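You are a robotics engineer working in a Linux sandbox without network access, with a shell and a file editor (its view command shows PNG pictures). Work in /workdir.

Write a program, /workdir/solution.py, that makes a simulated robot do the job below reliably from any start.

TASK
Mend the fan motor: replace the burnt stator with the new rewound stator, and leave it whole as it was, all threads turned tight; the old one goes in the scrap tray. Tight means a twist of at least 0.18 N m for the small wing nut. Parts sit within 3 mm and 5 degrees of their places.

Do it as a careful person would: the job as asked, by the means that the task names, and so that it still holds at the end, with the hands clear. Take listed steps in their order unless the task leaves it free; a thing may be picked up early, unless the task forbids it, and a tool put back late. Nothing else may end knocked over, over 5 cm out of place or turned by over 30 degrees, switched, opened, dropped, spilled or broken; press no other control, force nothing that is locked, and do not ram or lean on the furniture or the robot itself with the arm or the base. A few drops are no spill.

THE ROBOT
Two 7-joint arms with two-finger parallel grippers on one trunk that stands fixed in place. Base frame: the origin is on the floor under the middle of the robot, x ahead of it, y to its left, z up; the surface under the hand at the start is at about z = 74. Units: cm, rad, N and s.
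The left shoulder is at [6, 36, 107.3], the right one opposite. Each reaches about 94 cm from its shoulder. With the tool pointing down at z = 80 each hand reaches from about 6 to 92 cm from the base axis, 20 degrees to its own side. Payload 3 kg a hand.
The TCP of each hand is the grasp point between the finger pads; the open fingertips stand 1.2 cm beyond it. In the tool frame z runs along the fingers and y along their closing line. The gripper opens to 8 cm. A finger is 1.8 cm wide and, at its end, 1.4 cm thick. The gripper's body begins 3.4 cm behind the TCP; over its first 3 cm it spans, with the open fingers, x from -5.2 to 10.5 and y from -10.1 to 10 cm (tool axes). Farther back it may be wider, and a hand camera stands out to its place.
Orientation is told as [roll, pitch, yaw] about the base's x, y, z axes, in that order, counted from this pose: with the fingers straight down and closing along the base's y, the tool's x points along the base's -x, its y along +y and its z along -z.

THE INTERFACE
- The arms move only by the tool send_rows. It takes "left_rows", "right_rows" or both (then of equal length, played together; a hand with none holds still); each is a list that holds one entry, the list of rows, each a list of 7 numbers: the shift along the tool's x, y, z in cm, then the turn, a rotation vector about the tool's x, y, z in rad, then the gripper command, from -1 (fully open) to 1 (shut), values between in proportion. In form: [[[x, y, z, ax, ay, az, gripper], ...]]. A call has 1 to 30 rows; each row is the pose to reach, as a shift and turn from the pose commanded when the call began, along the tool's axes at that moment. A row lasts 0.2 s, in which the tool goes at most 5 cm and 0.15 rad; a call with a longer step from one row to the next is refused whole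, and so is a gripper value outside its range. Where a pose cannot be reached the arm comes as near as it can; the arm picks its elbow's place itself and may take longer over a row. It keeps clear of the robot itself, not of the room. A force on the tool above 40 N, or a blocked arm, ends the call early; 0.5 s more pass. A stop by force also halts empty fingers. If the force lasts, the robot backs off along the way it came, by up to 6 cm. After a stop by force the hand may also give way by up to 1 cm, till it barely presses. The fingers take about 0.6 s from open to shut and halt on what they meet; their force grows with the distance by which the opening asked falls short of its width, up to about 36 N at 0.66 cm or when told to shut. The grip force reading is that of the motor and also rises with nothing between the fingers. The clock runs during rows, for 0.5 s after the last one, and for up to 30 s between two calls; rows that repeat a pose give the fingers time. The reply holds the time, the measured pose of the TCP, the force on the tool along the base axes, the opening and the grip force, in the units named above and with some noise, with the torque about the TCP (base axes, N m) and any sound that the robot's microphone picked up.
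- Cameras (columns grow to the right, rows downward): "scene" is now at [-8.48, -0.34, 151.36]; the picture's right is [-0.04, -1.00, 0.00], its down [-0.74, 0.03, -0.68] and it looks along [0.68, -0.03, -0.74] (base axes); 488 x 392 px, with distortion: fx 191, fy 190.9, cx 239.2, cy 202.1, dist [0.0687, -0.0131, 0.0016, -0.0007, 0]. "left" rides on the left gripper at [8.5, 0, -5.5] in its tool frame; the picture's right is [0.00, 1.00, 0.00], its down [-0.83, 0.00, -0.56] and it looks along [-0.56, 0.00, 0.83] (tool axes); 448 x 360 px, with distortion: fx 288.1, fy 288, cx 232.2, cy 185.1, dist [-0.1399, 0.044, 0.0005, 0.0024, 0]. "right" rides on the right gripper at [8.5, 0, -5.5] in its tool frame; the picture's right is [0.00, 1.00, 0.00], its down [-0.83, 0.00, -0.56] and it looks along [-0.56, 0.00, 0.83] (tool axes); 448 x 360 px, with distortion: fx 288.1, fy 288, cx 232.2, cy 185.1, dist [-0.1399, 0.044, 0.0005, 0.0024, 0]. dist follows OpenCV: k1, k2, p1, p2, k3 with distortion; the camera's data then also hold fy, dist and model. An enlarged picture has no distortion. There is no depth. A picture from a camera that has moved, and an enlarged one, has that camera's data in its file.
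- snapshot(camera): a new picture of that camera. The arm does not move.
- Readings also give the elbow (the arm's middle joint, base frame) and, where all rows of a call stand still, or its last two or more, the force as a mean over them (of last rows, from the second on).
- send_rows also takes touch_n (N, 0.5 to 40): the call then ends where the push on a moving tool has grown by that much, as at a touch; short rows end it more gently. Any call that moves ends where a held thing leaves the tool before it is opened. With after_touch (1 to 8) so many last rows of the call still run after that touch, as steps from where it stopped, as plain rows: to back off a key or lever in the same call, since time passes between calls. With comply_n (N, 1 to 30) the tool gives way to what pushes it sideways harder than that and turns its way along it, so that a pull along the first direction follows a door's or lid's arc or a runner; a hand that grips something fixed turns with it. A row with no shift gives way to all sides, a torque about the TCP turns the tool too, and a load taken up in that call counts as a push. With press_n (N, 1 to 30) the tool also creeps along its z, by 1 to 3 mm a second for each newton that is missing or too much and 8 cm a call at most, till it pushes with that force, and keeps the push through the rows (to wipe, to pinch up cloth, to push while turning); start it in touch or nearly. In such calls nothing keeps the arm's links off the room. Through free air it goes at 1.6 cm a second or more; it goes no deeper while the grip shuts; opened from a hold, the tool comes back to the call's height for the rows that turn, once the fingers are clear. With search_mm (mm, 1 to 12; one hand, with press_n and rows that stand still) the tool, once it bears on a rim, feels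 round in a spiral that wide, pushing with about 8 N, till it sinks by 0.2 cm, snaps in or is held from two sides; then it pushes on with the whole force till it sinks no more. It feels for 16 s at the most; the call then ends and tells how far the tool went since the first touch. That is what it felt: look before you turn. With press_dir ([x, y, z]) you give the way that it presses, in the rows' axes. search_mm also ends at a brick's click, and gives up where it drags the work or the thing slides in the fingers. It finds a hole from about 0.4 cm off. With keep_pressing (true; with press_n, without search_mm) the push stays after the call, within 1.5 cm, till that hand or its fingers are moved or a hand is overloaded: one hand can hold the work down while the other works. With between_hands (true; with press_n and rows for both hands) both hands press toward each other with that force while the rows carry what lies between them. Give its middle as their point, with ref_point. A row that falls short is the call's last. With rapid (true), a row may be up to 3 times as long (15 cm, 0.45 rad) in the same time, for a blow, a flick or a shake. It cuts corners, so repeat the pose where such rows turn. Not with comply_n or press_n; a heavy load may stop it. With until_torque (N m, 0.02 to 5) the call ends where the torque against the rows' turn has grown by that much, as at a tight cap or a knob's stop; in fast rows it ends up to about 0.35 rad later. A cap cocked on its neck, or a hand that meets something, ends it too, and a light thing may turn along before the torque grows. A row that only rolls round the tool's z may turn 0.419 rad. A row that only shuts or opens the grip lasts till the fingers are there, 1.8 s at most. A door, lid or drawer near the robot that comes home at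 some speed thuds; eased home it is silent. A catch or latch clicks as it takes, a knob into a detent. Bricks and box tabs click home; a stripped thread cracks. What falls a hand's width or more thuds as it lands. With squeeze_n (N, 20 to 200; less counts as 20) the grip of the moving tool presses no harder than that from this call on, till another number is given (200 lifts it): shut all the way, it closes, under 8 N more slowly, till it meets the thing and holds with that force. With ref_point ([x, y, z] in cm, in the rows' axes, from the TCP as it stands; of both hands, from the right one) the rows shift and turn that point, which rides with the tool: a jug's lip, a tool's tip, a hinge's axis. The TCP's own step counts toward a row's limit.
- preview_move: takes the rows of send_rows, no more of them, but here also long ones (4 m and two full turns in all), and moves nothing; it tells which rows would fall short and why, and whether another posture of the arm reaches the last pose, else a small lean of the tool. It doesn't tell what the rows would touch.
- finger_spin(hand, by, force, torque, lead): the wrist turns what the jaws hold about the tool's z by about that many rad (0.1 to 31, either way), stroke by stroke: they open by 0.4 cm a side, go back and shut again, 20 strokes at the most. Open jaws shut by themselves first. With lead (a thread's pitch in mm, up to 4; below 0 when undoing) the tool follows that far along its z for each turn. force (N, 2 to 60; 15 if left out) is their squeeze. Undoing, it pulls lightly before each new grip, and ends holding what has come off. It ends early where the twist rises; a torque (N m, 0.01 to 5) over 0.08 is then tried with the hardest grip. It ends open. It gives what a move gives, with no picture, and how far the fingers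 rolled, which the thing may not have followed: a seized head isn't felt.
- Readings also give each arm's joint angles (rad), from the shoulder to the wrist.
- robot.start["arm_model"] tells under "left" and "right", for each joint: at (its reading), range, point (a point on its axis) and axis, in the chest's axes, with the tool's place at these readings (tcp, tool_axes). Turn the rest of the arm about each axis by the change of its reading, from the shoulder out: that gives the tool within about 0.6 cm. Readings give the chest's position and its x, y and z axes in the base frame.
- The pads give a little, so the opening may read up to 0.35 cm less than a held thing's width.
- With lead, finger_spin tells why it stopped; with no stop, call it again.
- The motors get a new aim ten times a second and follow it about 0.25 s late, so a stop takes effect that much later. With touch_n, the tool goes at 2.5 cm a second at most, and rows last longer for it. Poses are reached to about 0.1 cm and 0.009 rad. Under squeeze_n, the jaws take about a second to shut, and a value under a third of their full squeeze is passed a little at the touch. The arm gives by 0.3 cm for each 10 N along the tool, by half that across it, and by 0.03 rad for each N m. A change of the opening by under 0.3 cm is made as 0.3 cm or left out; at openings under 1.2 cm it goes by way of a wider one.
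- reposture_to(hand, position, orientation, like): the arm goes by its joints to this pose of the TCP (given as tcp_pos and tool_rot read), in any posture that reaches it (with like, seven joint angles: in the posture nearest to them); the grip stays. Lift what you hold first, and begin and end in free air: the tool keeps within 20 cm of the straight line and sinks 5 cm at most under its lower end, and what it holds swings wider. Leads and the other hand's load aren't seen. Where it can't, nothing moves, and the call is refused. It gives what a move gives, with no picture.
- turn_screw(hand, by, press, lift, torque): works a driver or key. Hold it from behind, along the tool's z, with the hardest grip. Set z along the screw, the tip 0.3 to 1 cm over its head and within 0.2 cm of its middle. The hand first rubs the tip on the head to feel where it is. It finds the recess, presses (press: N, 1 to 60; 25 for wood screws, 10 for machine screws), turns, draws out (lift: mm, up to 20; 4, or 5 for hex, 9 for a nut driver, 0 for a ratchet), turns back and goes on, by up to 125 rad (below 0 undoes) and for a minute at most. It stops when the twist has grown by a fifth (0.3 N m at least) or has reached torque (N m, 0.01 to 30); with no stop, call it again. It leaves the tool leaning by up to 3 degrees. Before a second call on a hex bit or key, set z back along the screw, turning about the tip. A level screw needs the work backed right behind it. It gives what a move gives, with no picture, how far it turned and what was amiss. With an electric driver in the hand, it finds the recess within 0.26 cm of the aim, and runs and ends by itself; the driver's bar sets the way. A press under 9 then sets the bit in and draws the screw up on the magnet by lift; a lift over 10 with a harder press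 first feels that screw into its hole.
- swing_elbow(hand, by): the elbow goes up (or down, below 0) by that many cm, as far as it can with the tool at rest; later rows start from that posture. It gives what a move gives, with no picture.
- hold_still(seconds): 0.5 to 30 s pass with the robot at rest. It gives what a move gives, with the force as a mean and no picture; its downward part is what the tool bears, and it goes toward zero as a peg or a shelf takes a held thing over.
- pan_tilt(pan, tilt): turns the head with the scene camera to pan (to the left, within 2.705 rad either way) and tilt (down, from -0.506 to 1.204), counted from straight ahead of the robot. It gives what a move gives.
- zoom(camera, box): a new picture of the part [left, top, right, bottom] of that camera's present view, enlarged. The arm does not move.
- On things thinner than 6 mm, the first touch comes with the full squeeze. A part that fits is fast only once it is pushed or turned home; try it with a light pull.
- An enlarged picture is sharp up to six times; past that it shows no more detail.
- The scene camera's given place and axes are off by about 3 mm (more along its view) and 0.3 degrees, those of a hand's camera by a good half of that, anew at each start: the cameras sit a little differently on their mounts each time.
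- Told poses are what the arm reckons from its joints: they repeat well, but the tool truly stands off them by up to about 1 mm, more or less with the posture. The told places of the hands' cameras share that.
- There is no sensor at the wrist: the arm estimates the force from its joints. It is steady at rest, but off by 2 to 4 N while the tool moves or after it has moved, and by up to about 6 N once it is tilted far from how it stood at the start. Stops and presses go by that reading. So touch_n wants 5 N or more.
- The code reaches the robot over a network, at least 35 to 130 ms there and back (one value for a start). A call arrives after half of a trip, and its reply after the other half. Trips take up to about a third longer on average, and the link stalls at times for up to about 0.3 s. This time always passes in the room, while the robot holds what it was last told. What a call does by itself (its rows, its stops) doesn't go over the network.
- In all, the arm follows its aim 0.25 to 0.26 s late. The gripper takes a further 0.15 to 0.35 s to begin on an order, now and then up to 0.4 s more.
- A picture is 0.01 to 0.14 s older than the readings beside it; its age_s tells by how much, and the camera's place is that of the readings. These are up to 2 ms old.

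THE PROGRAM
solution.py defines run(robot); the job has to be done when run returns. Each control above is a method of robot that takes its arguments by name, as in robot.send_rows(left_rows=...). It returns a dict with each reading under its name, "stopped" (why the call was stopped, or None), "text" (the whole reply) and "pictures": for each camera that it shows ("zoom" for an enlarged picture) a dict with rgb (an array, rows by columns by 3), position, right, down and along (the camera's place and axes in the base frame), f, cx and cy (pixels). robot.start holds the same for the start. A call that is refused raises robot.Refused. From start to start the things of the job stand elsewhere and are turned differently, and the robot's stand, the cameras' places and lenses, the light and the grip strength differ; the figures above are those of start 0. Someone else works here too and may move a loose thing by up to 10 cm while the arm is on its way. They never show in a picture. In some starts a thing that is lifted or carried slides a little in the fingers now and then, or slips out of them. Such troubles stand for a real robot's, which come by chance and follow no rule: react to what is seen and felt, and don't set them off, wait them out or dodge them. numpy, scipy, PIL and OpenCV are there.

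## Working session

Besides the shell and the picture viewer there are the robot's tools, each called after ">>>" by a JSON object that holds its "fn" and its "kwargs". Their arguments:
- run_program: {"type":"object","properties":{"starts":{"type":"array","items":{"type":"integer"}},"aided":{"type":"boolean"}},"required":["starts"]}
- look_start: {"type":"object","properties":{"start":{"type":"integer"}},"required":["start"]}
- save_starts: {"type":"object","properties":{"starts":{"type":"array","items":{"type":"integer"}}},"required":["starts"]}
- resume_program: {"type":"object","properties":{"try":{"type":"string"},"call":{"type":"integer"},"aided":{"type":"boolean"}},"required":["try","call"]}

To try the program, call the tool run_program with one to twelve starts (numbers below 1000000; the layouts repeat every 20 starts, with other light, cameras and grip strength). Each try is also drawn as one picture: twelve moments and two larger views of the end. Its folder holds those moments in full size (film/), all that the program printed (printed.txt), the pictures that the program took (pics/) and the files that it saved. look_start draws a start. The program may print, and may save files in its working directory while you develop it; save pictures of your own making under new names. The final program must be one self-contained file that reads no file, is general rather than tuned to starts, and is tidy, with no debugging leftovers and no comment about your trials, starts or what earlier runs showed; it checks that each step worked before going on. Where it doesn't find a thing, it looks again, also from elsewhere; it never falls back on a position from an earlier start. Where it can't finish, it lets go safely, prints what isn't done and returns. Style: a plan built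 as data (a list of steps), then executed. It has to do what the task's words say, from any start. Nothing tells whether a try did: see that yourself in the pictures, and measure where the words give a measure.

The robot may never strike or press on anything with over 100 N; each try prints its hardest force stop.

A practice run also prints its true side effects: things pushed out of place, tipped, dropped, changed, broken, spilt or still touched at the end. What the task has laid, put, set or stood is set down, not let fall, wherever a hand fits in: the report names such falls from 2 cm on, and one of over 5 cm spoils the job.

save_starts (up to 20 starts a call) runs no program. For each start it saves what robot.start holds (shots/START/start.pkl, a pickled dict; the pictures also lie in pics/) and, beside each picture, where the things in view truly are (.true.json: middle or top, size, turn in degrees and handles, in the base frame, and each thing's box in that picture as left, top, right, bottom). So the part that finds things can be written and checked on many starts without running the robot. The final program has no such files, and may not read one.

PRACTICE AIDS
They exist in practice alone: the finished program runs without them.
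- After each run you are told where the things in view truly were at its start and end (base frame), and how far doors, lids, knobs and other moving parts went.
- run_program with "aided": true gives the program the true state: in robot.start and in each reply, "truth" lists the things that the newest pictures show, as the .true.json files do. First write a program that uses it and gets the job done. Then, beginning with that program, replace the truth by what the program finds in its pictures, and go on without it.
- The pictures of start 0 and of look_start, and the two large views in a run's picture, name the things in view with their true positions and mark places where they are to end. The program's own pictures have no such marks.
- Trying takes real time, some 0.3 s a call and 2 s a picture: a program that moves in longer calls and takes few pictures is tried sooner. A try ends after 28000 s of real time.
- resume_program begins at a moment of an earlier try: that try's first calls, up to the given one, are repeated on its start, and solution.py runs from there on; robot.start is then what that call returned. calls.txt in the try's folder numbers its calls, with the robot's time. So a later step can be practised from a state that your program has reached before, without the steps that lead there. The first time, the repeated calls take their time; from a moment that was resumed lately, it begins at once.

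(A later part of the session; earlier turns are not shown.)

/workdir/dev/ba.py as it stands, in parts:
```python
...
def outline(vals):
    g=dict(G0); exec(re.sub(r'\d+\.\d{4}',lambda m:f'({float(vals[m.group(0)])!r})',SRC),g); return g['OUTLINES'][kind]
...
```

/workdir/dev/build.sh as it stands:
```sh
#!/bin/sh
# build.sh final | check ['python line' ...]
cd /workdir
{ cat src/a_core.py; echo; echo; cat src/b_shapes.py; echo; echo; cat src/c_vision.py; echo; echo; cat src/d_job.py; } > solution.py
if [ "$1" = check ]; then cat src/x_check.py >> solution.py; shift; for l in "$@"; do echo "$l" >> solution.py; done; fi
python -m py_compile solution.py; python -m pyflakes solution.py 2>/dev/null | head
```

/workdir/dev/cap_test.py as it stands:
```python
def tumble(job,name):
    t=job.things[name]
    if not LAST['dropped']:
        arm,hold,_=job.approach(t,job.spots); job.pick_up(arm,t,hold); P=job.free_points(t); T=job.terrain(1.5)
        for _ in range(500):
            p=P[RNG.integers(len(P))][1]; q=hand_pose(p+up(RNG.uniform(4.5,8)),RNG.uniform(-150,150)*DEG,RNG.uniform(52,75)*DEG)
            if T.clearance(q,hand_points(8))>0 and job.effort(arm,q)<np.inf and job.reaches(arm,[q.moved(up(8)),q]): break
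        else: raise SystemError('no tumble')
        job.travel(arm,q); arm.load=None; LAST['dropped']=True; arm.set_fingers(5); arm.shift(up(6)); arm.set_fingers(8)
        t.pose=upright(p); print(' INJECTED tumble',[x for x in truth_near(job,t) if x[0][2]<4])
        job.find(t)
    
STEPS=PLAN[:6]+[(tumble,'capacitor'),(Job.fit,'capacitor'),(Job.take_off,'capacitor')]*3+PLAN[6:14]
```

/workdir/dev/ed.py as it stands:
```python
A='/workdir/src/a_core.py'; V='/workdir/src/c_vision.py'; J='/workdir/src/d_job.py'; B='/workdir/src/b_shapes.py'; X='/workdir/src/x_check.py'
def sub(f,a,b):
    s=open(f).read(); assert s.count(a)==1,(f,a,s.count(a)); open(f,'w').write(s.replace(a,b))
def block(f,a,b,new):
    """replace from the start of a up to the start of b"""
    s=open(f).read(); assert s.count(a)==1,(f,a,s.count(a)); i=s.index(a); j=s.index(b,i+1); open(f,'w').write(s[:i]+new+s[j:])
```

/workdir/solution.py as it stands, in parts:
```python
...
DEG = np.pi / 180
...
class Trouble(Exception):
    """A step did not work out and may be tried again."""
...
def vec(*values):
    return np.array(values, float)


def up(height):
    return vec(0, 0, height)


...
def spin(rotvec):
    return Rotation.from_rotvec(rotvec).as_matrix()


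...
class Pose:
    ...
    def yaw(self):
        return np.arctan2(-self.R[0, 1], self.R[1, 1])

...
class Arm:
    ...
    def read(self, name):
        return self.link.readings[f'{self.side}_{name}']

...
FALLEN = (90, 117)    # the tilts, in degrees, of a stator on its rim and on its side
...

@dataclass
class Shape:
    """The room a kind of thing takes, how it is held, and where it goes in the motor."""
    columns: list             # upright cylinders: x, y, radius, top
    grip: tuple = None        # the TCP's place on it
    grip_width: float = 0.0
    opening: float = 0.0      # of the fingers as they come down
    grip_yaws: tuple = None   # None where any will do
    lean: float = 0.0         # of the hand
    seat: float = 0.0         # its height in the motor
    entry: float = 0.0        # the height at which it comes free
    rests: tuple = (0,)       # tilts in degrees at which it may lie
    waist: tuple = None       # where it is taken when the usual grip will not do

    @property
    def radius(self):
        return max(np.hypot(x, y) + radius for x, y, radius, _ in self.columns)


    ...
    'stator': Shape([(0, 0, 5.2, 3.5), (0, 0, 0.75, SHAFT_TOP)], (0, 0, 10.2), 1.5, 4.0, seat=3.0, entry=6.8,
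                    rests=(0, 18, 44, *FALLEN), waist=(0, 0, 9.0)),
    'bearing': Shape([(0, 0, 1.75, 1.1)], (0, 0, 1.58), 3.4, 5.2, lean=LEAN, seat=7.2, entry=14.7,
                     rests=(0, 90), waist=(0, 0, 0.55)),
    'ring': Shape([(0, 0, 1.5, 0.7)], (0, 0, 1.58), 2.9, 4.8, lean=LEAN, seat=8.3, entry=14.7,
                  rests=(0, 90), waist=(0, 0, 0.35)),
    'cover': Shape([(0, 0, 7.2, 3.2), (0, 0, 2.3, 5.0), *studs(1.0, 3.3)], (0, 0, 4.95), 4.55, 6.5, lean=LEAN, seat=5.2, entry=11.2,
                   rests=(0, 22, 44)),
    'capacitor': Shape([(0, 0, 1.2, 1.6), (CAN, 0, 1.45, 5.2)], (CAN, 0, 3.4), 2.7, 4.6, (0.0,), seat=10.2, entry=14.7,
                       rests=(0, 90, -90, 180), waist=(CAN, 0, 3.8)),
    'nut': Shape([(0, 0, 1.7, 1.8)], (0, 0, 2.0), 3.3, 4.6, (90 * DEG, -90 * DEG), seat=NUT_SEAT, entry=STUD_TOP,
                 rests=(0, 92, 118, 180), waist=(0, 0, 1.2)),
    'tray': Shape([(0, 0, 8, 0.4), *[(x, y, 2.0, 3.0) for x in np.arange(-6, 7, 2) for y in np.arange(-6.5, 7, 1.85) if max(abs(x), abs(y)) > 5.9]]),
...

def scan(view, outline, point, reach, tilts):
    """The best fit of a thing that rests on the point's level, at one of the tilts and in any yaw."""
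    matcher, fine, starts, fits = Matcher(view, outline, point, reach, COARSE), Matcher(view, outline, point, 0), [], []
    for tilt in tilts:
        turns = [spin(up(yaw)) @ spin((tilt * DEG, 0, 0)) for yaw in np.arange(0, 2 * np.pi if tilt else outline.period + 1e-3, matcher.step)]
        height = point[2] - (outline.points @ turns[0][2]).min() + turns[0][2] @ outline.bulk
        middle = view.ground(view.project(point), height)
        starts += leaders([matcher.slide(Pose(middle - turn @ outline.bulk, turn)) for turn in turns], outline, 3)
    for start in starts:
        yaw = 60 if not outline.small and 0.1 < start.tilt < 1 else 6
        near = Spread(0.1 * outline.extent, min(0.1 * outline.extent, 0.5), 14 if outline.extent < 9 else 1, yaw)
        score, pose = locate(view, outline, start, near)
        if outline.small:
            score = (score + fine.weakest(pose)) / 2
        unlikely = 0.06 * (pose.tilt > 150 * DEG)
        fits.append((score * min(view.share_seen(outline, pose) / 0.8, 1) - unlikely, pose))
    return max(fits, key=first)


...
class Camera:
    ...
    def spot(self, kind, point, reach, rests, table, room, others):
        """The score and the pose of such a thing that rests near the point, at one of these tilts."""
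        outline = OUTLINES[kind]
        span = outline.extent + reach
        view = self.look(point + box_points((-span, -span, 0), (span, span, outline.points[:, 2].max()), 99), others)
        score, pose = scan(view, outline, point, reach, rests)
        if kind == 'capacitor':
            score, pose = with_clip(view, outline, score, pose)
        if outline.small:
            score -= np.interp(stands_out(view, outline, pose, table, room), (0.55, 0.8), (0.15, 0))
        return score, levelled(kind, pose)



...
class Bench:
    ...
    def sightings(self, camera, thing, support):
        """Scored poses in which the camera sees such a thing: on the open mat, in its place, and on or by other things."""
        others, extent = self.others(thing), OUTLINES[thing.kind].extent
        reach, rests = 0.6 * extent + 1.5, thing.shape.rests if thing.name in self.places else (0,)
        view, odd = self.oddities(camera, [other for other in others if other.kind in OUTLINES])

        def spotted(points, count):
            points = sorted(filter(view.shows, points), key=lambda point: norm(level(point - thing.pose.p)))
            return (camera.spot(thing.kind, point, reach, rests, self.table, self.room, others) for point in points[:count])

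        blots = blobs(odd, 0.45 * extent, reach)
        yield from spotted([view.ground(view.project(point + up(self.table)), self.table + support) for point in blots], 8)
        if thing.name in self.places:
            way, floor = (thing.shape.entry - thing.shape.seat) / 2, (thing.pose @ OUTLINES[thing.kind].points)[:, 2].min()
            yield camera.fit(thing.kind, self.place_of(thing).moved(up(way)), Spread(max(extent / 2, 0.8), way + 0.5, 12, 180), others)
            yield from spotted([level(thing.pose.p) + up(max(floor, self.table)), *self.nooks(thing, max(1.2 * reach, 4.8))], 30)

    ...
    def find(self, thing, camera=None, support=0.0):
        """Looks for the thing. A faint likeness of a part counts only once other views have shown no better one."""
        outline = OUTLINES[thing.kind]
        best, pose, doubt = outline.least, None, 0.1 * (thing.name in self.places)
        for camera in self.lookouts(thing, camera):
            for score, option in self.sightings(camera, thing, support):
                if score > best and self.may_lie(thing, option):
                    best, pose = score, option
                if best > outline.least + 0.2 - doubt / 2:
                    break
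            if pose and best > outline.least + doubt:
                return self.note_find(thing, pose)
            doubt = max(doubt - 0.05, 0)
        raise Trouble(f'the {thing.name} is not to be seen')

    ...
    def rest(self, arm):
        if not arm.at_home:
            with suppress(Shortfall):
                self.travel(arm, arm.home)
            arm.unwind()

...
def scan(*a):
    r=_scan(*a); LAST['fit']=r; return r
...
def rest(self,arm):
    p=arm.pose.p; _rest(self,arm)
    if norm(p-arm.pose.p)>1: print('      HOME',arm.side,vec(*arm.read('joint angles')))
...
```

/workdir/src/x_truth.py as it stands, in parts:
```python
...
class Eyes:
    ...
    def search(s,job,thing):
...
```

```bash
cd /workdir; sed -n 780,1080p src/d_job.py
```

```text
        raise Trouble(f'the {name} does not come up its stud')

    def start_nut(self, nut, middle):
        """Sets the nut on the end of its stud."""
        def on_stud(_):
            return [(0.0, upright(self.place_of(nut).p + up(NUT_FREE - NUT_SEAT), middle + turn * DEG)) for turn in (-145, 35)]

        arm, hold, target = self.approach(nut, on_stud)
        self.pick_up(arm, nut, hold)
        height = self.table + STUD_TOP + 0.5
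        self.travel(arm, upright(level(target.p) + up(height + 2), target.yaw) @ arm.hold)
        self.see_motor(arm, SHIFTED)
        arm.go(upright(level(self.place_of(nut).p) + up(height + 0.7), target.yaw) @ arm.hold, 1.0)
        stud = self.see_stud(arm, nut, 'stud', self.place_of(nut), Spread(1.0, 0.15, 0.5, 0), [nut])
        if not stud:
            raise Trouble(f'the stud for the {nut.name} is not seen')
        seat = upright(level(stud.p) + up(target.p[2]), target.yaw)
        self.line_up(arm, seat, height)
        nut.mounted, self.turns[nut.name] = True, THREAD
        self.lower_onto(arm, seat, 0.15)
        self.release(arm)

    def screw_on(self, name):
        """Puts the nut on and runs it down onto the cover."""
        nut = self.things[name]
        arm, middle = self.nut_hand(nut)
        if not nut.mounted:
            self.start_nut(nut, middle)
        if self.turns[name] > 1:
            if self.see_nut(arm, nut, middle) > NUT_FREE + 0.25:
                nut.mounted = False
                raise Trouble(f'the {name} does not sit on its stud')
            self.crank(arm, nut, middle, -2 * np.pi * (self.turns[name] - 0.5))
        self.wrench(name, -2 * np.pi * max(self.turns[name] - 0.03, 0.02), 25 * DEG, 0.2)

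    def tighten(self, name):
        if not self.wrench(name, -6 * np.pi, 6 * DEG, 0.3):
            raise Trouble(f'the {name} does not come tight')
        if self.things[name].pose.p[2] > self.table + NUT_SEAT + 0.35:
            raise Trouble(f'the {name} is tight above its seat')

    # ---- the bearing

    def slide(self, arm, bearing, poses, **options):
        """Moves the bearing along the shaft, and sees how far it has followed the fingers."""
        arm.load = None
        try:
            stopped = arm.send(poses, **options)
        except Trouble:
            stopped = True
        if self.grips_now(arm, bearing):
            bearing.pose = upright((arm.pose @ arm.hold.inv()).p, bearing.pose.yaw)
        if not self.measure(arm, bearing, SLIDING):
            raise Trouble('the bearing is not seen on the shaft')
        arm.hold = bearing.pose.inv() @ arm.pose
        return stopped

    def regrip(self, arm, bearing, height):
        arm.ease()
        arm.set_fingers(bearing.shape.opening)
        self.shut_on(arm, bearing, hand_pose(bearing.pose.p + up(height), arm.pose.yaw, LEAN))

    def stator_hangs(self, arm):
        """Whether the stator has come up with the bearing: as felt, and as seen while the shaft's end is in view."""
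        seat = self.place_of(self.things['burnt stator'])
        if abs(arm.force[2]) > 4.5 or not 8 < arm.pose.p[2] - seat.p[2] < SHAFT_TOP:
            return arm.force[2] < -4.5
        pose = self.eyes[arm].measure('shaft', seat, SHAFT, [])
        return not pose or pose.p[2] > seat.p[2] + 0.4

    def draw_up(self, arm, bearing):
        """Works the bearing up with quick twists to and fro, under which it drags with less than the stator's weight."""
        axis, yaw = level(arm.pose.p), arm.pose.yaw
        for _ in range(60):
            start = hand_pose(axis + up(arm.pose.p[2]), yaw, LEAN)
            turns = [12 * DEG, -12 * DEG] * 13 + [0, 0]
            self.slide(arm, bearing, [start.moved(up(0.025 * k)).turned(turn) for k, turn in enumerate(turns)], rapid=True)
            for _ in range(40):
                if not self.stator_hangs(arm):
                    break
                self.slide(arm, bearing, [arm.pose.moved(up(-0.12))])
            if self.grips_now(arm, bearing) and bearing.pose.p[2] > self.table + bearing.shape.entry + 0.3:
                bearing.mounted = False
                return arm.take(bearing)
            if not self.grips_now(arm, bearing) or arm.hold.p[2] > DEEP_GRIP + 0.4:
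                self.regrip(arm, bearing, DEEP_GRIP)
        raise Trouble('the bearing does not come off')

    def pull_off(self, name):
        """Takes the bearing deep between the fingers, from a side that leaves room for twisting between the studs."""
        bearing = self.things[name]
        if not bearing.mounted:
            return self.take_off(name)
        self.see_motor(self.look_over(bearing.pose.p, 21))
        terrain = self.terrain(1.2, [bearing, self.things['burnt stator'], self.housing])
        for arm in sorted(self.arms, key=lambda arm: norm(arm.shoulder - bearing.pose.p)):
            pull = hand_pose(bearing.pose.p + up(DEEP_GRIP), self.housing.pose.yaw + arm.sign * 86 * DEG, LEAN)
            swung = [pull.turned(turn * DEG) for turn in (-12, 0, 12)]
            if all(terrain.overlap(pose @ HAND_BODY) < 0 for pose in swung) and self.reaches(arm, [pull.moved(up(8)), *swung]):
                break
        else:
            raise Trouble('no hand has room at the bearing')
        hold = bearing.pose.inv() @ pull
        if not self.look_down_on(arm, bearing, hold):
            raise Trouble('the bearing is not where it was')
        self.grasp(arm, bearing, hold)
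        self.draw_up(arm, bearing)
        self.lay_aside(arm)

    def start_bearing(self, bearing):
        """Gets the bearing onto the end of the shaft, or a new hold on it where it is on already."""
        if bearing.mounted:
            arm, hold, _ = self.approach(bearing, self.seats)
            self.grasp(arm, bearing, hold)
            return arm
        arm, _ = self.bring_over_seat(bearing)
        top = self.table + bearing.shape.entry
        arm.shift(up(-1.3), 0.25, touch_n=7)
        if (arm.pose @ arm.hold.inv()).p[2] > top - 0.25:
            arm.press(12, 3, search_mm=3)
        self.check_load(arm)
        if bearing.pose.p[2] > top - 0.25:
            raise Trouble('the bearing does not start on the shaft')
        return arm

    def push_on(self, name):
        """Fits the bearing, which drags on the shaft all the way down."""
        bearing = self.things[name]
        arm = self.start_bearing(bearing)
        seat, axis = self.place_of(bearing).p[2], level(arm.pose.p)
        for _ in range(16):
            before = bearing.pose.p[2]
            goal = Pose(axis + up(arm.pose.p[2] - min(before - seat + 0.7, 1.4)), arm.pose.R)
            stopped = self.slide(arm, bearing, arm.route(arm.pose, goal, 0.4)[1:], touch_n=float(np.clip(28 - arm.force[2], 8, 28)))
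            if bearing.pose.p[2] < seat + 0.25 and (stopped or bearing.pose.p[2] > before - 0.1):
                break
            if not self.grips_now(arm, bearing) or arm.hold.p[2] < 1.2:
                self.regrip(arm, bearing, bearing.shape.grip[2])
        arm.ease()
        arm.take(bearing)
        self.leave_seated(arm)

    # ---- the other parts

    def take_off(self, name, gap=5.5):
        """Lays a part aside. One that has come to lie low, and that far from the motor's axis, may stay there."""
        thing = self.things[name]
        away = norm(level(thing.pose.p - self.housing.pose.p)) - thing.shape.radius
        if thing.mounted or away < gap or thing.pose.p[2] > self.table + (7 if OUTLINES[thing.kind].small else 0.8):
            arm, hold, _ = self.approach(thing, self.spots)
            self.pick_up(arm, thing, hold)
            self.lay_aside(arm)

    def move_clear(self, name):
        """Fetches a part that lies close by the motor, while the open motor leaves the most room for that."""
        self.take_off(name, 13)

    def scrap(self, name):
        stator, tray = self.things[name], self.things['tray']
        arm, hold, target = self.approach(stator, self.seats)
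        self.pick_up(arm, stator, hold)
        for _ in range(3):
            self.travel(arm, (target @ arm.hold).moved(up(4.5)))
            if not self.measure(arm, tray, FLAT):
                self.find(tray)
            if norm(level(tray.pose.p - target.p)) < 0.8:
                break
            target = self.target_for_load(arm, self.seats)
            if not target:
                raise Trouble('the hand has no room over the tray')
        self.set_down(arm, target)
        if norm(level(stator.pose.p - tray.pose.p)) > 3.5 or stator.pose.p[2] > self.table + 1.5:
            raise Trouble('the burnt stator is not in the tray')

    def see_axis(self, arm, thing, pose):
        """Measures the bore or the shaft that the thing is to go to, with the hand turned as it will be then."""
        self.travel(arm, Pose(level(pose.p) + up(self.table + 21), pose.R))
        self.see_motor(arm)
        if thing.kind == 'stator':
            return self.housing.pose.p
        shaft = self.eyes[arm].measure('shaft', self.place_of(self.things['rewound stator']), SHAFT, [])
        if not shaft:
            raise Trouble('the shaft is not seen')
        return shaft @ up(SHAFT_TOP)

    def line_up(self, arm, seat, height):
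        """Holds the load upright and right over its seat."""
        for _ in range(3):
            goal = Pose(level(seat.p) + up(height), seat.R) @ arm.hold
            arm.go(goal, 1.0)
            arm.settle(goal)
            self.check_load(arm)
            if norm(level(arm.load.pose.p - seat.p)) < 0.06 and arm.load.pose.gap(seat)[1] < 0.7 * DEG:
                return

    def lower_onto(self, arm, seat, beyond):
        """Lowers the load onto its seat, aiming that far beyond it, and feels for the way in where it meets a rim."""
        for newtons in (10, 12, 16, None):
            short = (arm.pose @ arm.hold.inv()).p[2] - seat.p[2]
            arm.shift(up(-short - beyond), 0.35, touch_n=7)
            if (arm.pose @ arm.hold.inv()).p[2] < seat.p[2] + 0.3:
                return
            if newtons:
                arm.press(newtons, 3, search_mm=3)
                self.check_load(arm)
        raise Trouble(f'the {arm.load.name} does not go home')

    def bring_over_seat(self, thing):
        arm, hold, target = self.way_for(thing, self.seats)
        axis = self.see_axis(arm, thing, target @ hold)
        arm, hold, target = self.approach(thing, self.seats)
        self.pick_up(arm, thing, hold)
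        seat = upright(level(axis) + up(target.p[2]), target.yaw)
        height = self.table + thing.shape.entry + 0.5
        self.travel(arm, Pose(level(seat.p) + up(height + 0.7), seat.R) @ arm.hold)
        self.line_up(arm, seat, height)
        thing.mounted = True
        return arm, seat

    def leave_seated(self, arm):
        """Lets the load go, and checks that it sits in its place."""
        thing = arm.load
        if not self.release(arm):
            raise Trouble(f'the {thing.name} is not seen in the motor')
        off = thing.pose.p - self.place_of(thing).p
        if abs(off[2]) > 0.3 or norm(level(off)) > 0.5 or thing.pose.tilt > 3 * DEG:
            raise Trouble(f'the {thing.name} does not sit in its place')

    def fit(self, name):
        thing = self.things[name]
        if thing.mounted:
            self.take_off(name)
        arm, seat = self.bring_over_seat(thing)
        self.lower_onto(arm, seat, 0.25)
        self.leave_seated(arm)

    def lower_loads(self):
        """Sets whatever is still held straight down."""
        for arm in self.arms:
            if arm.load:
                arm.shift(up(self.table - arm.pose.p[2]), 0.5, touch_n=10)
                self.let_go(arm)


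# ---------------------------------------------------------------- the plan

PLAN = [
    (Job.prepare,),
    (Job.discover, 'leaflet', 'leaflet', 0.0),
    (Job.survey_motor,),
    (Job.survey_bench,),
    (Job.note_turn, 'capacitor'),
    (Job.take_off, 'capacitor'),
    *[(Job.slacken, NUTS[k]) for k in (1, 0, 2)],
    *[(Job.unscrew, NUTS[k]) for k in (2, 0, 1)],
    (Job.take_off, 'cover'),
    (Job.take_off, 'thrust ring'),
    (Job.pull_off, 'bearing'),
    (Job.scrap, 'burnt stator'),
    (Job.fit, 'rewound stator'),
    (Job.push_on, 'bearing'),
    (Job.fit, 'thrust ring'),
    *[(Job.move_clear, name) for name in (*NUTS, 'capacitor')],
    (Job.fit, 'cover'),
    *[(Job.screw_on, NUTS[k]) for k in (1, 0, 2)],
    *[(Job.tighten, NUTS[k]) for k in (2, 0, 1, 1, 0, 2)],
    (Job.fit, 'capacitor'),
    (Job.clear_hands,),
]
STAND_DOWN = [(Job.free_hands,), (Job.lower_loads,), (Job.clear_hands,)]


def title(step):
    return ' '.join([step[0].__name__.replace('_', ' '), *step[1:2]])


def attempt(job, step, tries=14):
    last = None
    for _ in range(tries):
        try:
            if last:
                job.recover(last)
            step[0](job, *step[1:])
            return True
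        except (Trouble, ValueError, IndexError, cv2.error) as trouble:
            print(f'{title(step)}: {trouble}')
            last = trouble
    return False


def run(robot):
    job = Job(robot)
    for number, step in enumerate(PLAN):
        if not attempt(job, step):
            for last_step in STAND_DOWN:
                attempt(job, last_step, 1)
            print('Not done: ' + '; '.join(title(step) for step in PLAN[number:]))
            return
        print(f'done: {title(step)}')
```

```bash
cd /workdir; cat src/a_core.py; cat src/x_check.py
```

```text
"""Mend the fan motor: strip it, swap the burnt stator for the rewound one, and build it up again.

Lengths are in cm and angles in rad. Poses are in the robot's base frame unless said otherwise.
"""
from collections import deque
from contextlib import suppress
from dataclasses import dataclass
from itertools import product

import cv2
import numpy as np
from scipy.spatial.transform import Rotation

DEG = np.pi / 180
FINGERS_DOWN = np.diag([-1.0, 1.0, -1.0])


class Trouble(Exception):
    """A step did not work out and may be tried again."""


class Shortfall(Trouble):
    """An arm did not get to where it was sent."""


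class Knock(Trouble):
    """A hand met something that was not known to be there."""

    def __init__(self, text, point):
        super().__init__(text)
        self.point = point


# ---------------------------------------------------------------- geometry

def vec(*values):
    return np.array(values, float)


def up(height):
    return vec(0, 0, height)


def level(point):
    return point * vec(1, 1, 0)


def toward(angle):
    return vec(np.cos(angle), np.sin(angle), 0 * angle)


def wrap(angle, middle=0.0, period=2 * np.pi):
    """The angle, shifted by whole periods to lie nearest to middle."""
    return (angle - middle + period / 2) % period + middle - period / 2


def spin(rotvec):
    return Rotation.from_rotvec(rotvec).as_matrix()


def rotvec(matrix):
    return Rotation.from_matrix(matrix).as_rotvec()


def norm(vector):
    return np.linalg.norm(vector, axis=-1)


def first(option):
    return option[0]


class Pose:
    def __init__(self, p=(0, 0, 0), R=np.eye(3)):
        self.p, self.R = vec(*p), R

    def __matmul__(self, other):
        if isinstance(other, Pose):
            return Pose(self @ other.p, self.R @ other.R)
        return other @ self.R.T + self.p

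    def inv(self):
        return Pose(-self.R.T @ self.p, self.R.T)

    def moved(self, shift):
        return Pose(self.p + shift, self.R)

    def turned(self, angle, pivot=None):
        """Turned about the vertical through the pivot."""
        pivot = self.p if pivot is None else pivot
        return Pose(pivot + spin(up(angle)) @ (self.p - pivot), spin(up(angle)) @ self.R)

    def blend(self, other, share):
        return Pose(self.p + share * (other.p - self.p), spin(share * rotvec(other.R @ self.R.T)) @ self.R)

    def gap(self, other):
        return norm(other.p - self.p), norm(rotvec(other.R @ self.R.T))

    @property
    def yaw(self):
        return np.arctan2(-self.R[0, 1], self.R[1, 1])

    @property
    def tilt(self):
        return np.arccos(np.clip(self.R[2, 2], -1, 1))


def upright(p, yaw=0.0):
    return Pose(p, spin(up(yaw)))


def hand_pose(p, yaw=0.0, lean=0.0):
    """A tool pose with a level closing line. A lean above 0 brings the camera over the fingertips."""
    return Pose(p, spin(up(yaw)) @ FINGERS_DOWN @ spin((0, lean, 0)))


def box_points(low, high, spacing=0.5):
    """Points on the faces of a box."""
    axes = [np.linspace(a, b, int(abs(b - a) / spacing) + 2) for a, b in zip(low, high)]
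    points = np.stack(np.meshgrid(*axes), -1).reshape(-1, 3)
    return points[(np.isclose(points, low) | np.isclose(points, high)).any(1)]


# ---------------------------------------------------------------- the arms

HAND_BODY = np.vstack([
    box_points((-1.9, -10.1, -5.0), (1.9, 10.1, -3.4)),
    box_points((-2.4, -10.3, -7.5), (2.4, 10.3, -5.0)),
    box_points((-3.2, -10.4, -12.0), (3.2, 10.4, -7.5), 1.0),
    box_points((-5.2, -1.8, -8.2), (-2.0, 1.8, -4.5)),
    box_points((7.2, -1.8, -8.2), (10.5, 1.8, -4.8)),
    box_points((2.0, -1.0, -9.5), (7.2, 1.0, -6.5)),
    box_points((-4.4, -4.4, -24.0), (4.4, 4.4, -10.7), 1.0)])
HOME_JOINTS = [0.0, -0.6, -0.1, 2.7, -0.1, 1.0, -0.1]
EYE = vec(8.5, 0, -5.5)
GIVE = 0.045
TIP = 1.2


def hand_points(opening):
    """The hand's surface in the tool frame."""
    finger = np.vstack([box_points((-0.9, 0, -0.6), (0.9, 1.4, TIP), 0.46), box_points((-1.0, 0.3, -3.4), (1.0, 2.4, -1.2))])
    finger += (0, opening / 2, 0)
    return np.vstack([HAND_BODY, finger, finger * (1, -1, 1)])


def tip_depth(pose):
    """How far the lowest corner of a fingertip lies under the TCP."""
    return 0.9 * abs(pose.R[2, 0]) + TIP * abs(pose.R[2, 2])


class Link:
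    """The robot, with its newest readings."""

    def __init__(self, robot):
        self.robot, self.readings = robot, robot.start

    def call(self, name, **arguments):
        try:
            reply = getattr(self.robot, name)(**arguments)
        except self.robot.Refused as refusal:
            raise Trouble(f'{name} was refused: {refusal}')
        if 'left_tcp_pos' in reply:
            self.readings = reply
        return reply


class Arm:
    def __init__(self, link, side):
        self.link, self.side = link, side
        self.sign = 1 if side == 'left' else -1
        self.shoulder = vec(6, 36 * self.sign, 107.3)
        self.home = hand_pose((40, 40 * self.sign, 104))
        self.middle_yaw = -50 * DEG * self.sign
        self.opening = 8.0
        self.load, self.hold, self.load_width = None, None, 0.0

    def read(self, name):
        return self.link.readings[f'{self.side}_{name}']

    @property
    def pose(self):
        return Pose(self.read('tcp_pos'), Rotation.from_euler('xyz', self.read('tool_rot')).as_matrix() @ FINGERS_DOWN)

    @property
    def width(self):
        return self.read('grip_width')

    @property
    def force(self):
        return vec(*self.read('wrist_force'))

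    @property
    def twist(self):
        return self.read('ft_torque')[2]

    @property
    def joints(self):
        return vec(*self.read('joint angles'))

    @property
    def at_home(self):
        return norm(level(self.pose.p - self.home.p)) < 3 and self.pose.p[2] > self.home.p[2] - 3 and self.pose.gap(self.home)[1] < 0.2

    @property
    def contorted(self):
        """Whether the elbow has sunk or the wrist has flipped over."""
        return abs(self.joints[2]) > 1.6 or abs(self.joints[4]) > 2.0

    def yaw_of(self, pose):
        """The pose's yaw, counted the way round that the wrist can go."""
        return wrap(pose.yaw, self.middle_yaw)

    def route(self, start, goal, spacing=1.0, turn=5 * DEG):
        """Poses on the straight line from start to goal. The wrist keeps to its range, and is upright amid a long turn."""
        yaw, swing = self.yaw_of(start), self.yaw_of(goal) - self.yaw_of(start)
        old, new = (rotvec(pose.turned(-pose.yaw).R @ FINGERS_DOWN) for pose in (start, goal))
        haste = max(abs(swing) / (120 * DEG), 1)
        bent = abs(swing) + norm(new - old) + (haste - 1) * (norm(old) + norm(new))
        shares = np.linspace(0, 1, int(max(norm(goal.p - start.p) / spacing, bent / turn)) + 2)
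        leans = [spin(old * max(1 - haste * s, 0) + new * max(1 - haste * (1 - s), 0)) for s in shares]
        return [Pose(start.p + s * (goal.p - start.p), lean @ FINGERS_DOWN).turned(yaw + s * swing) for s, lean in zip(shares, leans)]

    def rows(self, poses):
        here, rows, turn = self.pose.inv(), [], np.zeros(3)
        for step in (here @ pose for pose in poses):
            short = rotvec(step.R)
            long = short * (1 - 2 * np.pi / max(norm(short), 1e-9))
            turn = short if norm(short - turn) <= norm(long - turn) else long
            rows.append([float(x) for x in (*step.p, *turn, 1 - self.opening / 4)])
        return {f'{self.side}_rows': [rows]}

    def reaches(self, goals):
        """Whether the arm can go through these poses, one after the other."""
        poses = [self.pose]
        for goal in goals:
            poses += self.route(poses[-1], goal, 40, 70 * DEG)[1:]
        return 'every row is in reach' in self.link.call('preview_move', **self.rows(poses[1:31]))['text']

    def send(self, poses, **options):
        """One call of send_rows. Tells whether it ended at the touch or twist that was asked for."""
        stop = self.link.call('send_rows', **self.rows(poses), **options)['stopped']
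        if self.load and abs(self.width - self.load_width) > 0.45:
            self.load_width = self.width
            raise Trouble(f'the {self.load.name} slipped in the fingers')
        if stop and not ('as was asked' in stop or 'search_mm' in options):
            raise Knock(f'the {self.side} arm stopped: {stop[:100]}', self.pose.p)
        return bool(stop)

    def follow(self, poses, step=4.0, turn=0.13, slack=1.2, **options):
        """Goes through the poses, in rows no longer than step. Tells whether a touch ended it."""
        rows, last = [], self.pose
        for pose in poses:
            far, bent = last.gap(pose)
            count = int(max(far / step, bent / turn)) + 1
            rows += [last.blend(pose, (k + 1) / count) for k in range(count)]
            last = pose
        while rows:
            count = next((k for k, row in enumerate(rows) if k == 30 or self.pose.gap(row)[1] > 2.5), len(rows))
            batch, rows = rows[:count], rows[count:]
            if self.send(batch, **options):
                return True
            far, bent = self.pose.gap(batch[-1])
            if far > slack or bent > slack * 3.5 * DEG:
                raise Shortfall(f'the {self.side} arm fell short by {far:.1f} cm and {bent / DEG:.0f} degrees')
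        return False

    def go(self, pose, step=4.0, **options):
        return self.follow([pose], step, **options)

    def shift(self, by, step=2.0, **options):
        return self.go(self.pose.moved(by), step, **options)

    def settle(self, pose, within=0.04):
        """Works off what friction in the joints has left of a move."""
        for _ in range(4):
            far, bent = self.pose.gap(pose)
            if far < within and bent < 0.3 * DEG:
                return
            if self.go(pose, 1.0, touch_n=10):
                raise Trouble(f'the {self.side} hand met something')

    def ease(self):
        """Gives way till the hand no longer pushes or pulls."""
        if abs(self.force[2]) > 5:
            self.shift(up(self.force[2] * GIVE), 0.4, slack=2.5)

    def unwind(self):
        """Brings the arm home by its joints, high over the bench, if they have wandered into another posture."""
        if not self.at_home:
            self.shift(up(max(self.home.p[2] - self.pose.p[2], 0)), slack=np.inf)
        if abs(self.joints - HOME_JOINTS).max() > 0.8 and self.pose.p[2] > self.home.p[2] - 10 and not self.load:
            with suppress(Trouble):
                self.link.call('reposture_to', hand=self.side, position=self.home.p.tolist(), orientation=[0, 0, 0], like=HOME_JOINTS)
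        if not self.at_home:
            raise Shortfall(f'the {self.side} arm does not get home')

    def take(self, thing):
        self.load, self.hold, self.load_width = thing, thing.pose.inv() @ self.pose, self.width

    def set_fingers(self, opening):
        self.opening = opening
        self.send([self.pose])

    def press(self, newtons, rows=6, **options):
        """Pushes straight down with that force."""
        down = [float(x) for x in self.pose.R.T @ up(-1)]
        self.send([self.pose] * rows, press_n=newtons, press_dir=down, **options)




# ---- development only: logging, comparing with the truth, recording pictures
import pickle, builtins, time, traceback, sys
LIMIT=2000; STOP=None; INJECT={}; KEEP=True
NAMES={'housing':['motor housing'],'capacitor':['clip-on capacitor'],'cover':['top cover'],'ring':['thrust ring'],'bearing':['upper bearing'],'stator':['burnt stator','rewound stator'],'tray':['scrap tray'],'leaflet':['motor leaflet'],'nut':['small wing nut'],'stud':['motor housing'],'shaft':['burnt stator','rewound stator']}
MID={'housing':(0,0,6.0),'stator':(0,0,5.85),'bearing':(0,0,.55),'ring':(0,0,.35),'cover':(0.93,0,2.5),'capacitor':(1.72,0,2.6),'nut':(0,0,.9),'tray':(0,0,1.5),'leaflet':(9.65,0,13.3),'stud':(0,0,0),'shaft':(0,0,5.85)}
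LOOKS=[]; LAST={}; NC=[0]; SEEN={}
_LOG=open('log.txt','w')
np.set_printoptions(precision=2,suppress=True,linewidth=200)
def print(*a):
    builtins.print(*a,file=_LOG,flush=True)
    if sys.exc_info()[0] not in (None,Trouble,Knock,Shortfall): builtins.print(' EXCEPTION',traceback.format_exc(),file=_LOG,flush=True); builtins.print('EXCEPTION')
    if not str(a[0]).startswith((' ','done')): builtins.print(' '.join(map(str,a))[:160])
_call=Link.call
def call(self,name,**k):
    NC[0]+=1; r=_call(self,name,**k); LAST['clock']=r.get('clock',LAST.get('clock'))
    if (LAST['clock'] or 0)>LIMIT: raise SystemError('clock')
    if name=='zoom':
        LAST['zoom']=r
        for t in r.get('truth',[]):
            if 'nut' in t['name']: continue
            o=SEEN.get(t['name']); SEEN[t['name']]=t
    if name=='preview_move' and 'every row' not in r['text']: print('      PREVIEW',r['text'][:150])
    if r.get('sound') or 'thud' in r['text'] or 'crack' in r['text']: print('      SOUND',r.get('clock'),[l for l in r['text'].splitlines() if 'sound' in l.lower()])
    return r
Link.call=call
_look=Camera.look
def look(self,points,others=()):
    v=_look(self,points,others); LAST['view']=v
    pic=dict(LAST['zoom']['pictures']['zoom'])
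    pic['rgb']=cv2.imencode('.png',pic['rgb'])[1] if KEEP else None
    LOOKS.append(dict(cam=self.name,pic=pic,eye=v.pose.p,screens=[(p.p,p.R,s) for p,s in v.screens],truth=LAST['zoom'].get('truth'),clock=LAST['clock'],tag='look'))
    return v
Camera.look=look
_locate=locate
def locate(view,outline,guess,spread):
    r=_locate(view,outline,guess,spread); LAST['fit']=r; return r
_scan=scan
def scan(*a):
    r=_scan(*a); LAST['fit']=r; return r
def versus(kind,pose):
    T=[t for t in LAST['zoom'].get('truth') or [] if t['name'] in NAMES[kind]]
    if not T or kind=='stud': return ''
    c=pose@vec(*MID[kind]); t=min(T,key=lambda t:norm(vec(*t['centre'])-c)); 
    if 'foot_top_z' in t: t=dict(t,centre=[*t['centre'][:2],(t['centre'][2]+np.mean(t['foot_top_z']))/2])
    yaw=(t['yaw']+(0 if kind in('nut','capacitor') else 90))*DEG
    dy=wrap(pose.yaw-yaw,0,OUTLINES[kind].period)/DEG if OUTLINES[kind].period and kind!='stator' else 0
    e=c-t['centre']
    return f" ERR {e} yaw {dy:.1f} truetilt {t['tilt']}"+(' BAD' if norm(e)>0.45 else '')
def logged(f,tag):
    def g(self,kind,*a):
        t0=time.process_time(); res=f(self,kind,*a); score,raw=res[0],LAST['fit'][1]; pose=res[1] if score>OUTLINES[kind].least else None; guess=a[0].p if tag=='measure' else a[0]
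        LOOKS[-1].update(tag=tag,kind=kind,score=score,p=raw.p,R=raw.R,ok=bool(pose),args=[(x.p,x.R) if isinstance(x,Pose) else vars(x) if isinstance(x,Spread) else x for x in a[:-1] if np.size(x)<100])
        q=pose or raw
        print(f"   #{len(LOOKS)-1} {LAST['clock']} {self.name[0]} {tag} {kind} {'ok' if pose else 'NONE'} {score:.2f} p={q.p} yaw {q.yaw/DEG:.0f} tilt {raw.tilt/DEG:.1f} d={q.p-guess} {time.process_time()-t0:.1f}s"+(f" w={self.arm.width}" if self.arm else '')+versus(kind,q))
        return res
    return g
Camera.fit=logged(Camera.fit,'measure'); Camera.spot=logged(Camera.spot,'spot')
_calibrate=Camera.calibrate
def calibrate(self):
    o=self.offset; _calibrate(self); print('   calibrate',self.name,f"{LAST['fit'][0]:.2f}",self.offset-o)
Camera.calibrate=calibrate
_send=Arm.send
def send(self,poses,**o):
    try: return _send(self,poses,**o)
    finally:
        r=self.link.readings
        if r['stopped'] or 'press_n' in o: print(f"      {r['clock']} {self.side[0]} {list(o.items())[:1]} p={self.pose.p} yaw={self.pose.yaw/DEG:.1f} F={self.force} w={self.width}",(r['stopped'] or '')[:90])
Arm.send=send
import os,re,zlib
RNG=np.random.default_rng(zlib.crc32(os.getcwd().encode()+str(time.time()).encode())); FUSE={}; TILT=0; SPAN=7.0; LOW=0.6
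_take=Arm.take; _pick=Bench.pick_up
def pick_up(self,arm,thing,hold):
    FUSE.clear()
    if RNG.random()<INJECT.get(thing.kind,0) and not LAST.get('dropped'): FUSE[thing.name]=RNG.uniform(LOW,SPAN)
    return _pick(self,arm,thing,hold)
Bench.pick_up=pick_up
def truth_near(job,t):
    r=job.link.call('zoom',camera='scene',box=[0,0,488,392]); T=[x for x in r.get('truth') or [] if x['name'] in NAMES[t.kind]]
    return [(np.round(vec(*x['centre'])-job.housing.pose.p,1).tolist(),x['tilt']) for x in T]
_send2=Arm.send
def send(self,poses,**o):
    t=self.load
    if t and t.name in FUSE and not o:
        k=int(FUSE[t.name]/0.2); FUSE[t.name]-=0.2*len(poses)
        if k<len(poses):
            FUSE.clear(); LAST['dropped']=True
            if TILT:
                axis=toward(RNG.uniform(0,7)); _send2(self,poses); at=self.pose
                self.go(Pose(at.p+up(4),spin(TILT*DEG*axis)@at.R),slack=9); rows=self.rows([self.pose]*4); k=0
            else: rows=self.rows(poses[:k+3]+[poses[:k+3][-1]]*3)
            for r in rows[f'{self.side}_rows'][0][k:]: r[6]=1-min(self.load_width+1.0,8)/4
            self.link.call('send_rows',**rows); print(' INJECTED',t.name,'row',k,'of',len(poses),self.pose.p-LAST['job'].housing.pose.p)
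            if TILT: self.load=None; self.go(at.moved(up(5)),slack=9); self.load=t
            return _send2(self,[self.pose]*5)
    return _send2(self,poses,**o)
Arm.send=send
_note=Bench.note_find
def note_find(self,thing,pose):
    _note(self,thing,pose)
    if thing.name in self.places: print(f"  FOUND {thing.name} rel={pose.p-self.housing.pose.p} r={norm(level(pose.p-self.housing.pose.p)):.1f} tilt {pose.tilt/DEG:.0f} mounted {thing.mounted}")
Bench.note_find=note_find
_shut=Bench.shut_on
def shut_on(self,arm,thing,pose,any_width=False):
    try: return _shut(self,arm,thing,pose,any_width)
    finally:
        if any_width: print(f"  ODD {thing.name} tilt {thing.pose.tilt/DEG:.0f} lean {np.arcsin(pose.R[2,0])/DEG:.0f} askew {np.arccos(np.clip(-pose.R[:,2]@thing.pose.R[:,2],-1,1))/DEG:.0f} line {abs(thing.pose.R.T@pose.R[:,1])} w={arm.width}")
Bench.shut_on=shut_on
_rest=Bench.rest
def rest(self,arm):
    p=arm.pose.p; _rest(self,arm)
    if norm(p-arm.pose.p)>1: print('      HOME',arm.side,vec(*arm.read('joint angles')))
Bench.rest=rest
_wrench=Job.wrench; TW=[]
def twist(self):
    TW.append(f"{self.pose.yaw/DEG:.0f}:{self.read('ft_torque')[2]:.2f}"+(f"w{self.width}" if 0.6<self.width<4 else ''))
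    return self.read('ft_torque')[2]
Arm.twist=property(twist)
def wrench(self,*a):
    try: return _wrench(self,*a)
    finally: print('   WRENCH',a[0],round(self.turns[a[0]],2),' '.join(TW)); TW.clear()
Job.wrench=wrench
_choose=Job.choose
def choose(self,thing,targets,ways):
    t0=time.process_time(); way=_choose(self,thing,targets,ways)
    if not way: print('   choose',thing.name,'NO WAY'); return None
    a,h,t=way
    print(f"   choose {thing.name} {a.side} yaw {(thing.pose@h).yaw/DEG:.0f} -> {t.p-level(self.housing.pose.p)} yaw {(t@h).yaw/DEG:.0f} {time.process_time()-t0:.1f}s")
    return a,h,t
Job.choose=choose
_room=Job.first_with_room
def first_with_room(self,thing,options):
    t0=time.process_time(); a,p,o=_room(self,thing,options); print(f"   upright {thing.name} {a.side} p={p.p} yaw {p.yaw/DEG:.0f} lean {np.arcsin(p.R[2,0])/DEG:.0f} open {o:.1f} {time.process_time()-t0:.1f}s"); return a,p,o
Job.first_with_room=first_with_room
_slide=Job.slide
def slide(self,arm,bearing,*a,**k):
    r=_slide(self,arm,bearing,*a,**k); print(f"  SLIDE Fp={arm.force} zp={arm.pose.p[2]:.2f} hold={arm.hold.p[2]:.2f} w={arm.width}"); return r
Job.slide=slide
def state(job):
    return dict(things={n:(t.kind,t.pose.p,t.pose.R,t.mounted) for n,t in job.things.items()},places={n:(p.p,p.R) for n,p in job.places.items()},turns=dict(job.turns),table=job.table,
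                room=job.room,offsets=[job.eyes[a].offset for a in job.arms],opening=[a.opening for a in job.arms],calls=NC[0])
STATE=None; STEPS=None; CYCLE=()
def run(robot):
    STATES={}; begin=0
    if STATE: robot.start.update(robot.hold_still(seconds=0.5)); robot.start['pictures']={h:robot.snapshot(camera=h)['pictures'][h] for h in('left','right','scene')}
    job=Job(robot); LAST['job']=job
    if STATE:
        begin=STATE['step']; job.places={n:Pose(*v) for n,v in STATE['places'].items()}
        for n,(k,p,R,m) in STATE['things'].items(): job.add(n,k,Pose(p,R),m).spread=RESTING
        job.turns,job.table,job.room=STATE['turns'],STATE['table'],STATE['room']
        for a,o,off in zip(job.arms,STATE['opening'],STATE['offsets']): a.opening=o; job.eyes[a].offset=off
    try:
        for number,step in list(enumerate(STEPS or PLAN))[0 if STEPS else begin:STOP]:
            STATES[number]=dict(state(job),step=number); LAST['dropped']=False
            if step[0] in CYCLE: LAST['dropped']=False
            if not attempt(job,step): [attempt(job,s,1) for s in STAND_DOWN]; print('Not done: '+title(step)); break
            print(f"done: {number} {title(step)} t={job.link.readings['clock']} calls={NC[0]}")
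            if step[0] is Job.survey_bench: print('   table',job.table,{n:(*np.round(t.pose.p[:2]).astype(int).tolist(),round(t.pose.yaw/DEG)) for n,t in job.things.items() if not t.mounted})
        else: STATES[number+1]=dict(state(job),step=number+1)
    except Exception: print('ABORT',traceback.format_exc()[-150:]); print(' ',traceback.format_exc())
    finally: pickle.dump(LOOKS,open('looks.pkl','wb')); pickle.dump(STATES,open('states.pkl','wb'))
```

```bash
cd /workdir; cat > /tmp/e1.py <<'EOF'
exec(open('/workdir/dev/ed.py').read())
sub(B,'''@dataclass
class Shape:''','''def tilted(*angles, about=(1, 0, 0)):
    return tuple(spin(angle * DEG * vec(*about)) for angle in angles)


@dataclass
class Shape:''')
sub(B,"rests: tuple = (0,)       # tilts in degrees at which it may lie","rests: tuple = tilted(0)  # the ways in which it may lie")
sub(B,"rests=(0, 18, 44, *FALLEN)","rests=tilted(0, 18, 44, *FALLEN)")
sub(B,"rests=(0, 90), waist=(0, 0, 0.55)","rests=tilted(0, 90), waist=(0, 0, 0.55)")
sub(B,"rests=(0, 90), waist=(0, 0, 0.35)","rests=tilted(0, 90), waist=(0, 0, 0.35)")
sub(B,"rests=(0, 22, 44))","rests=tilted(0, 22, 44))")
sub(B,"rests=(0, 90, -90, 180), waist","rests=tilted(0, 90, -90, 180) + tilted(90, about=(0, 1, 0)), waist")
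sub(B,"rests=(0, 92, 118, 180)","rests=tilted(0, 92, 118, 180)")
sub(V,'''def scan(view, outline, point, reach, tilts):
    """The best fit of a thing that rests on the point's level, at one of the tilts and in any yaw."""''','''def scan(view, outline, point, reach, rests):
    """The best fit of a thing that rests on the point's level, in one of these ways and in any yaw."""''')
sub(V,'''    for tilt in tilts:
        turns = [spin(up(yaw)) @ spin((tilt * DEG, 0, 0)) for yaw in np.arange(0, 2 * np.pi if tilt else outline.period + 1e-3, matcher.step)]''','''    for rest in rests:
        turns = [spin(up(yaw)) @ rest for yaw in np.arange(0, 2 * np.pi if rest[2, 2] < 0.999 else outline.period + 1e-3, matcher.step)]''')
sub(V,"such a thing that rests near the point, at one of these tilts.","such a thing that rests near the point, in one of these ways.")
sub(J,"thing.shape.rests if thing.name in self.places else (0,)","thing.shape.rests if thing.name in self.places else tilted(0)")
sub(A,'''    """A step did not work out and may be tried again."""

''','''    """A step did not work out and may be tried again. That uses up so many of its tries."""
    tries = 1


class Missing(Trouble):
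    """A thing was not found in a whole search."""
    tries = 4

''')
sub(J,"raise Trouble(f'the {thing.name} is not to be seen')","raise Missing(f'the {thing.name} is not to be seen')")
sub(J,'''    last = None
    for _ in range(tries):
        try:''','''    last = None
    while tries > 0:
        try:''')
sub(J,"            last = trouble\n","            last, tries = trouble, tries - getattr(trouble, 'tries', 1)\n")
sub(X,"(None,Trouble,Knock,Shortfall)","(None,Trouble,Knock,Shortfall,Missing)")
EOF
python /tmp/e1.py; dev/build.sh final; cp solution.py /tmp/final_next.py; awk 'length>150' solution.py | head; ls runs | tail -15; ls runs/063*/ | head -30
```

```text
062_start141
062_start142
062_start143
062_start144
062_start145
062_start146
062_start147
063_start136
063_start142
063_start60
063_start63
063_start66
063_start67
063_start69
063_start71
runs/063_start136/:
calls.txt
film.png
log.txt
printed.txt
solution.py
states.pkl

runs/063_start142/:
calls.txt
film.png
log.txt
printed.txt
solution.py
states.pkl

runs/063_start60/:
calls.txt
film.png
log.txt
printed.txt
solution.py
states.pkl

runs/063_start63/:
calls.txt
film.png
log.txt
looks.pkl
printed.txt
```

```bash
cd /workdir; sed -i 's/\*3+PLAN\[6:14\]/*2/' dev/cap_test.py; dev/build.sh check "LIMIT=700"; cat dev/cap_test.py >> solution.py; tail -3 solution.py
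```

```text
        job.find(t)
    
STEPS=PLAN[:6]+[(tumble,'capacitor'),(Job.fit,'capacitor'),(Job.take_off,'capacitor')]*2
```

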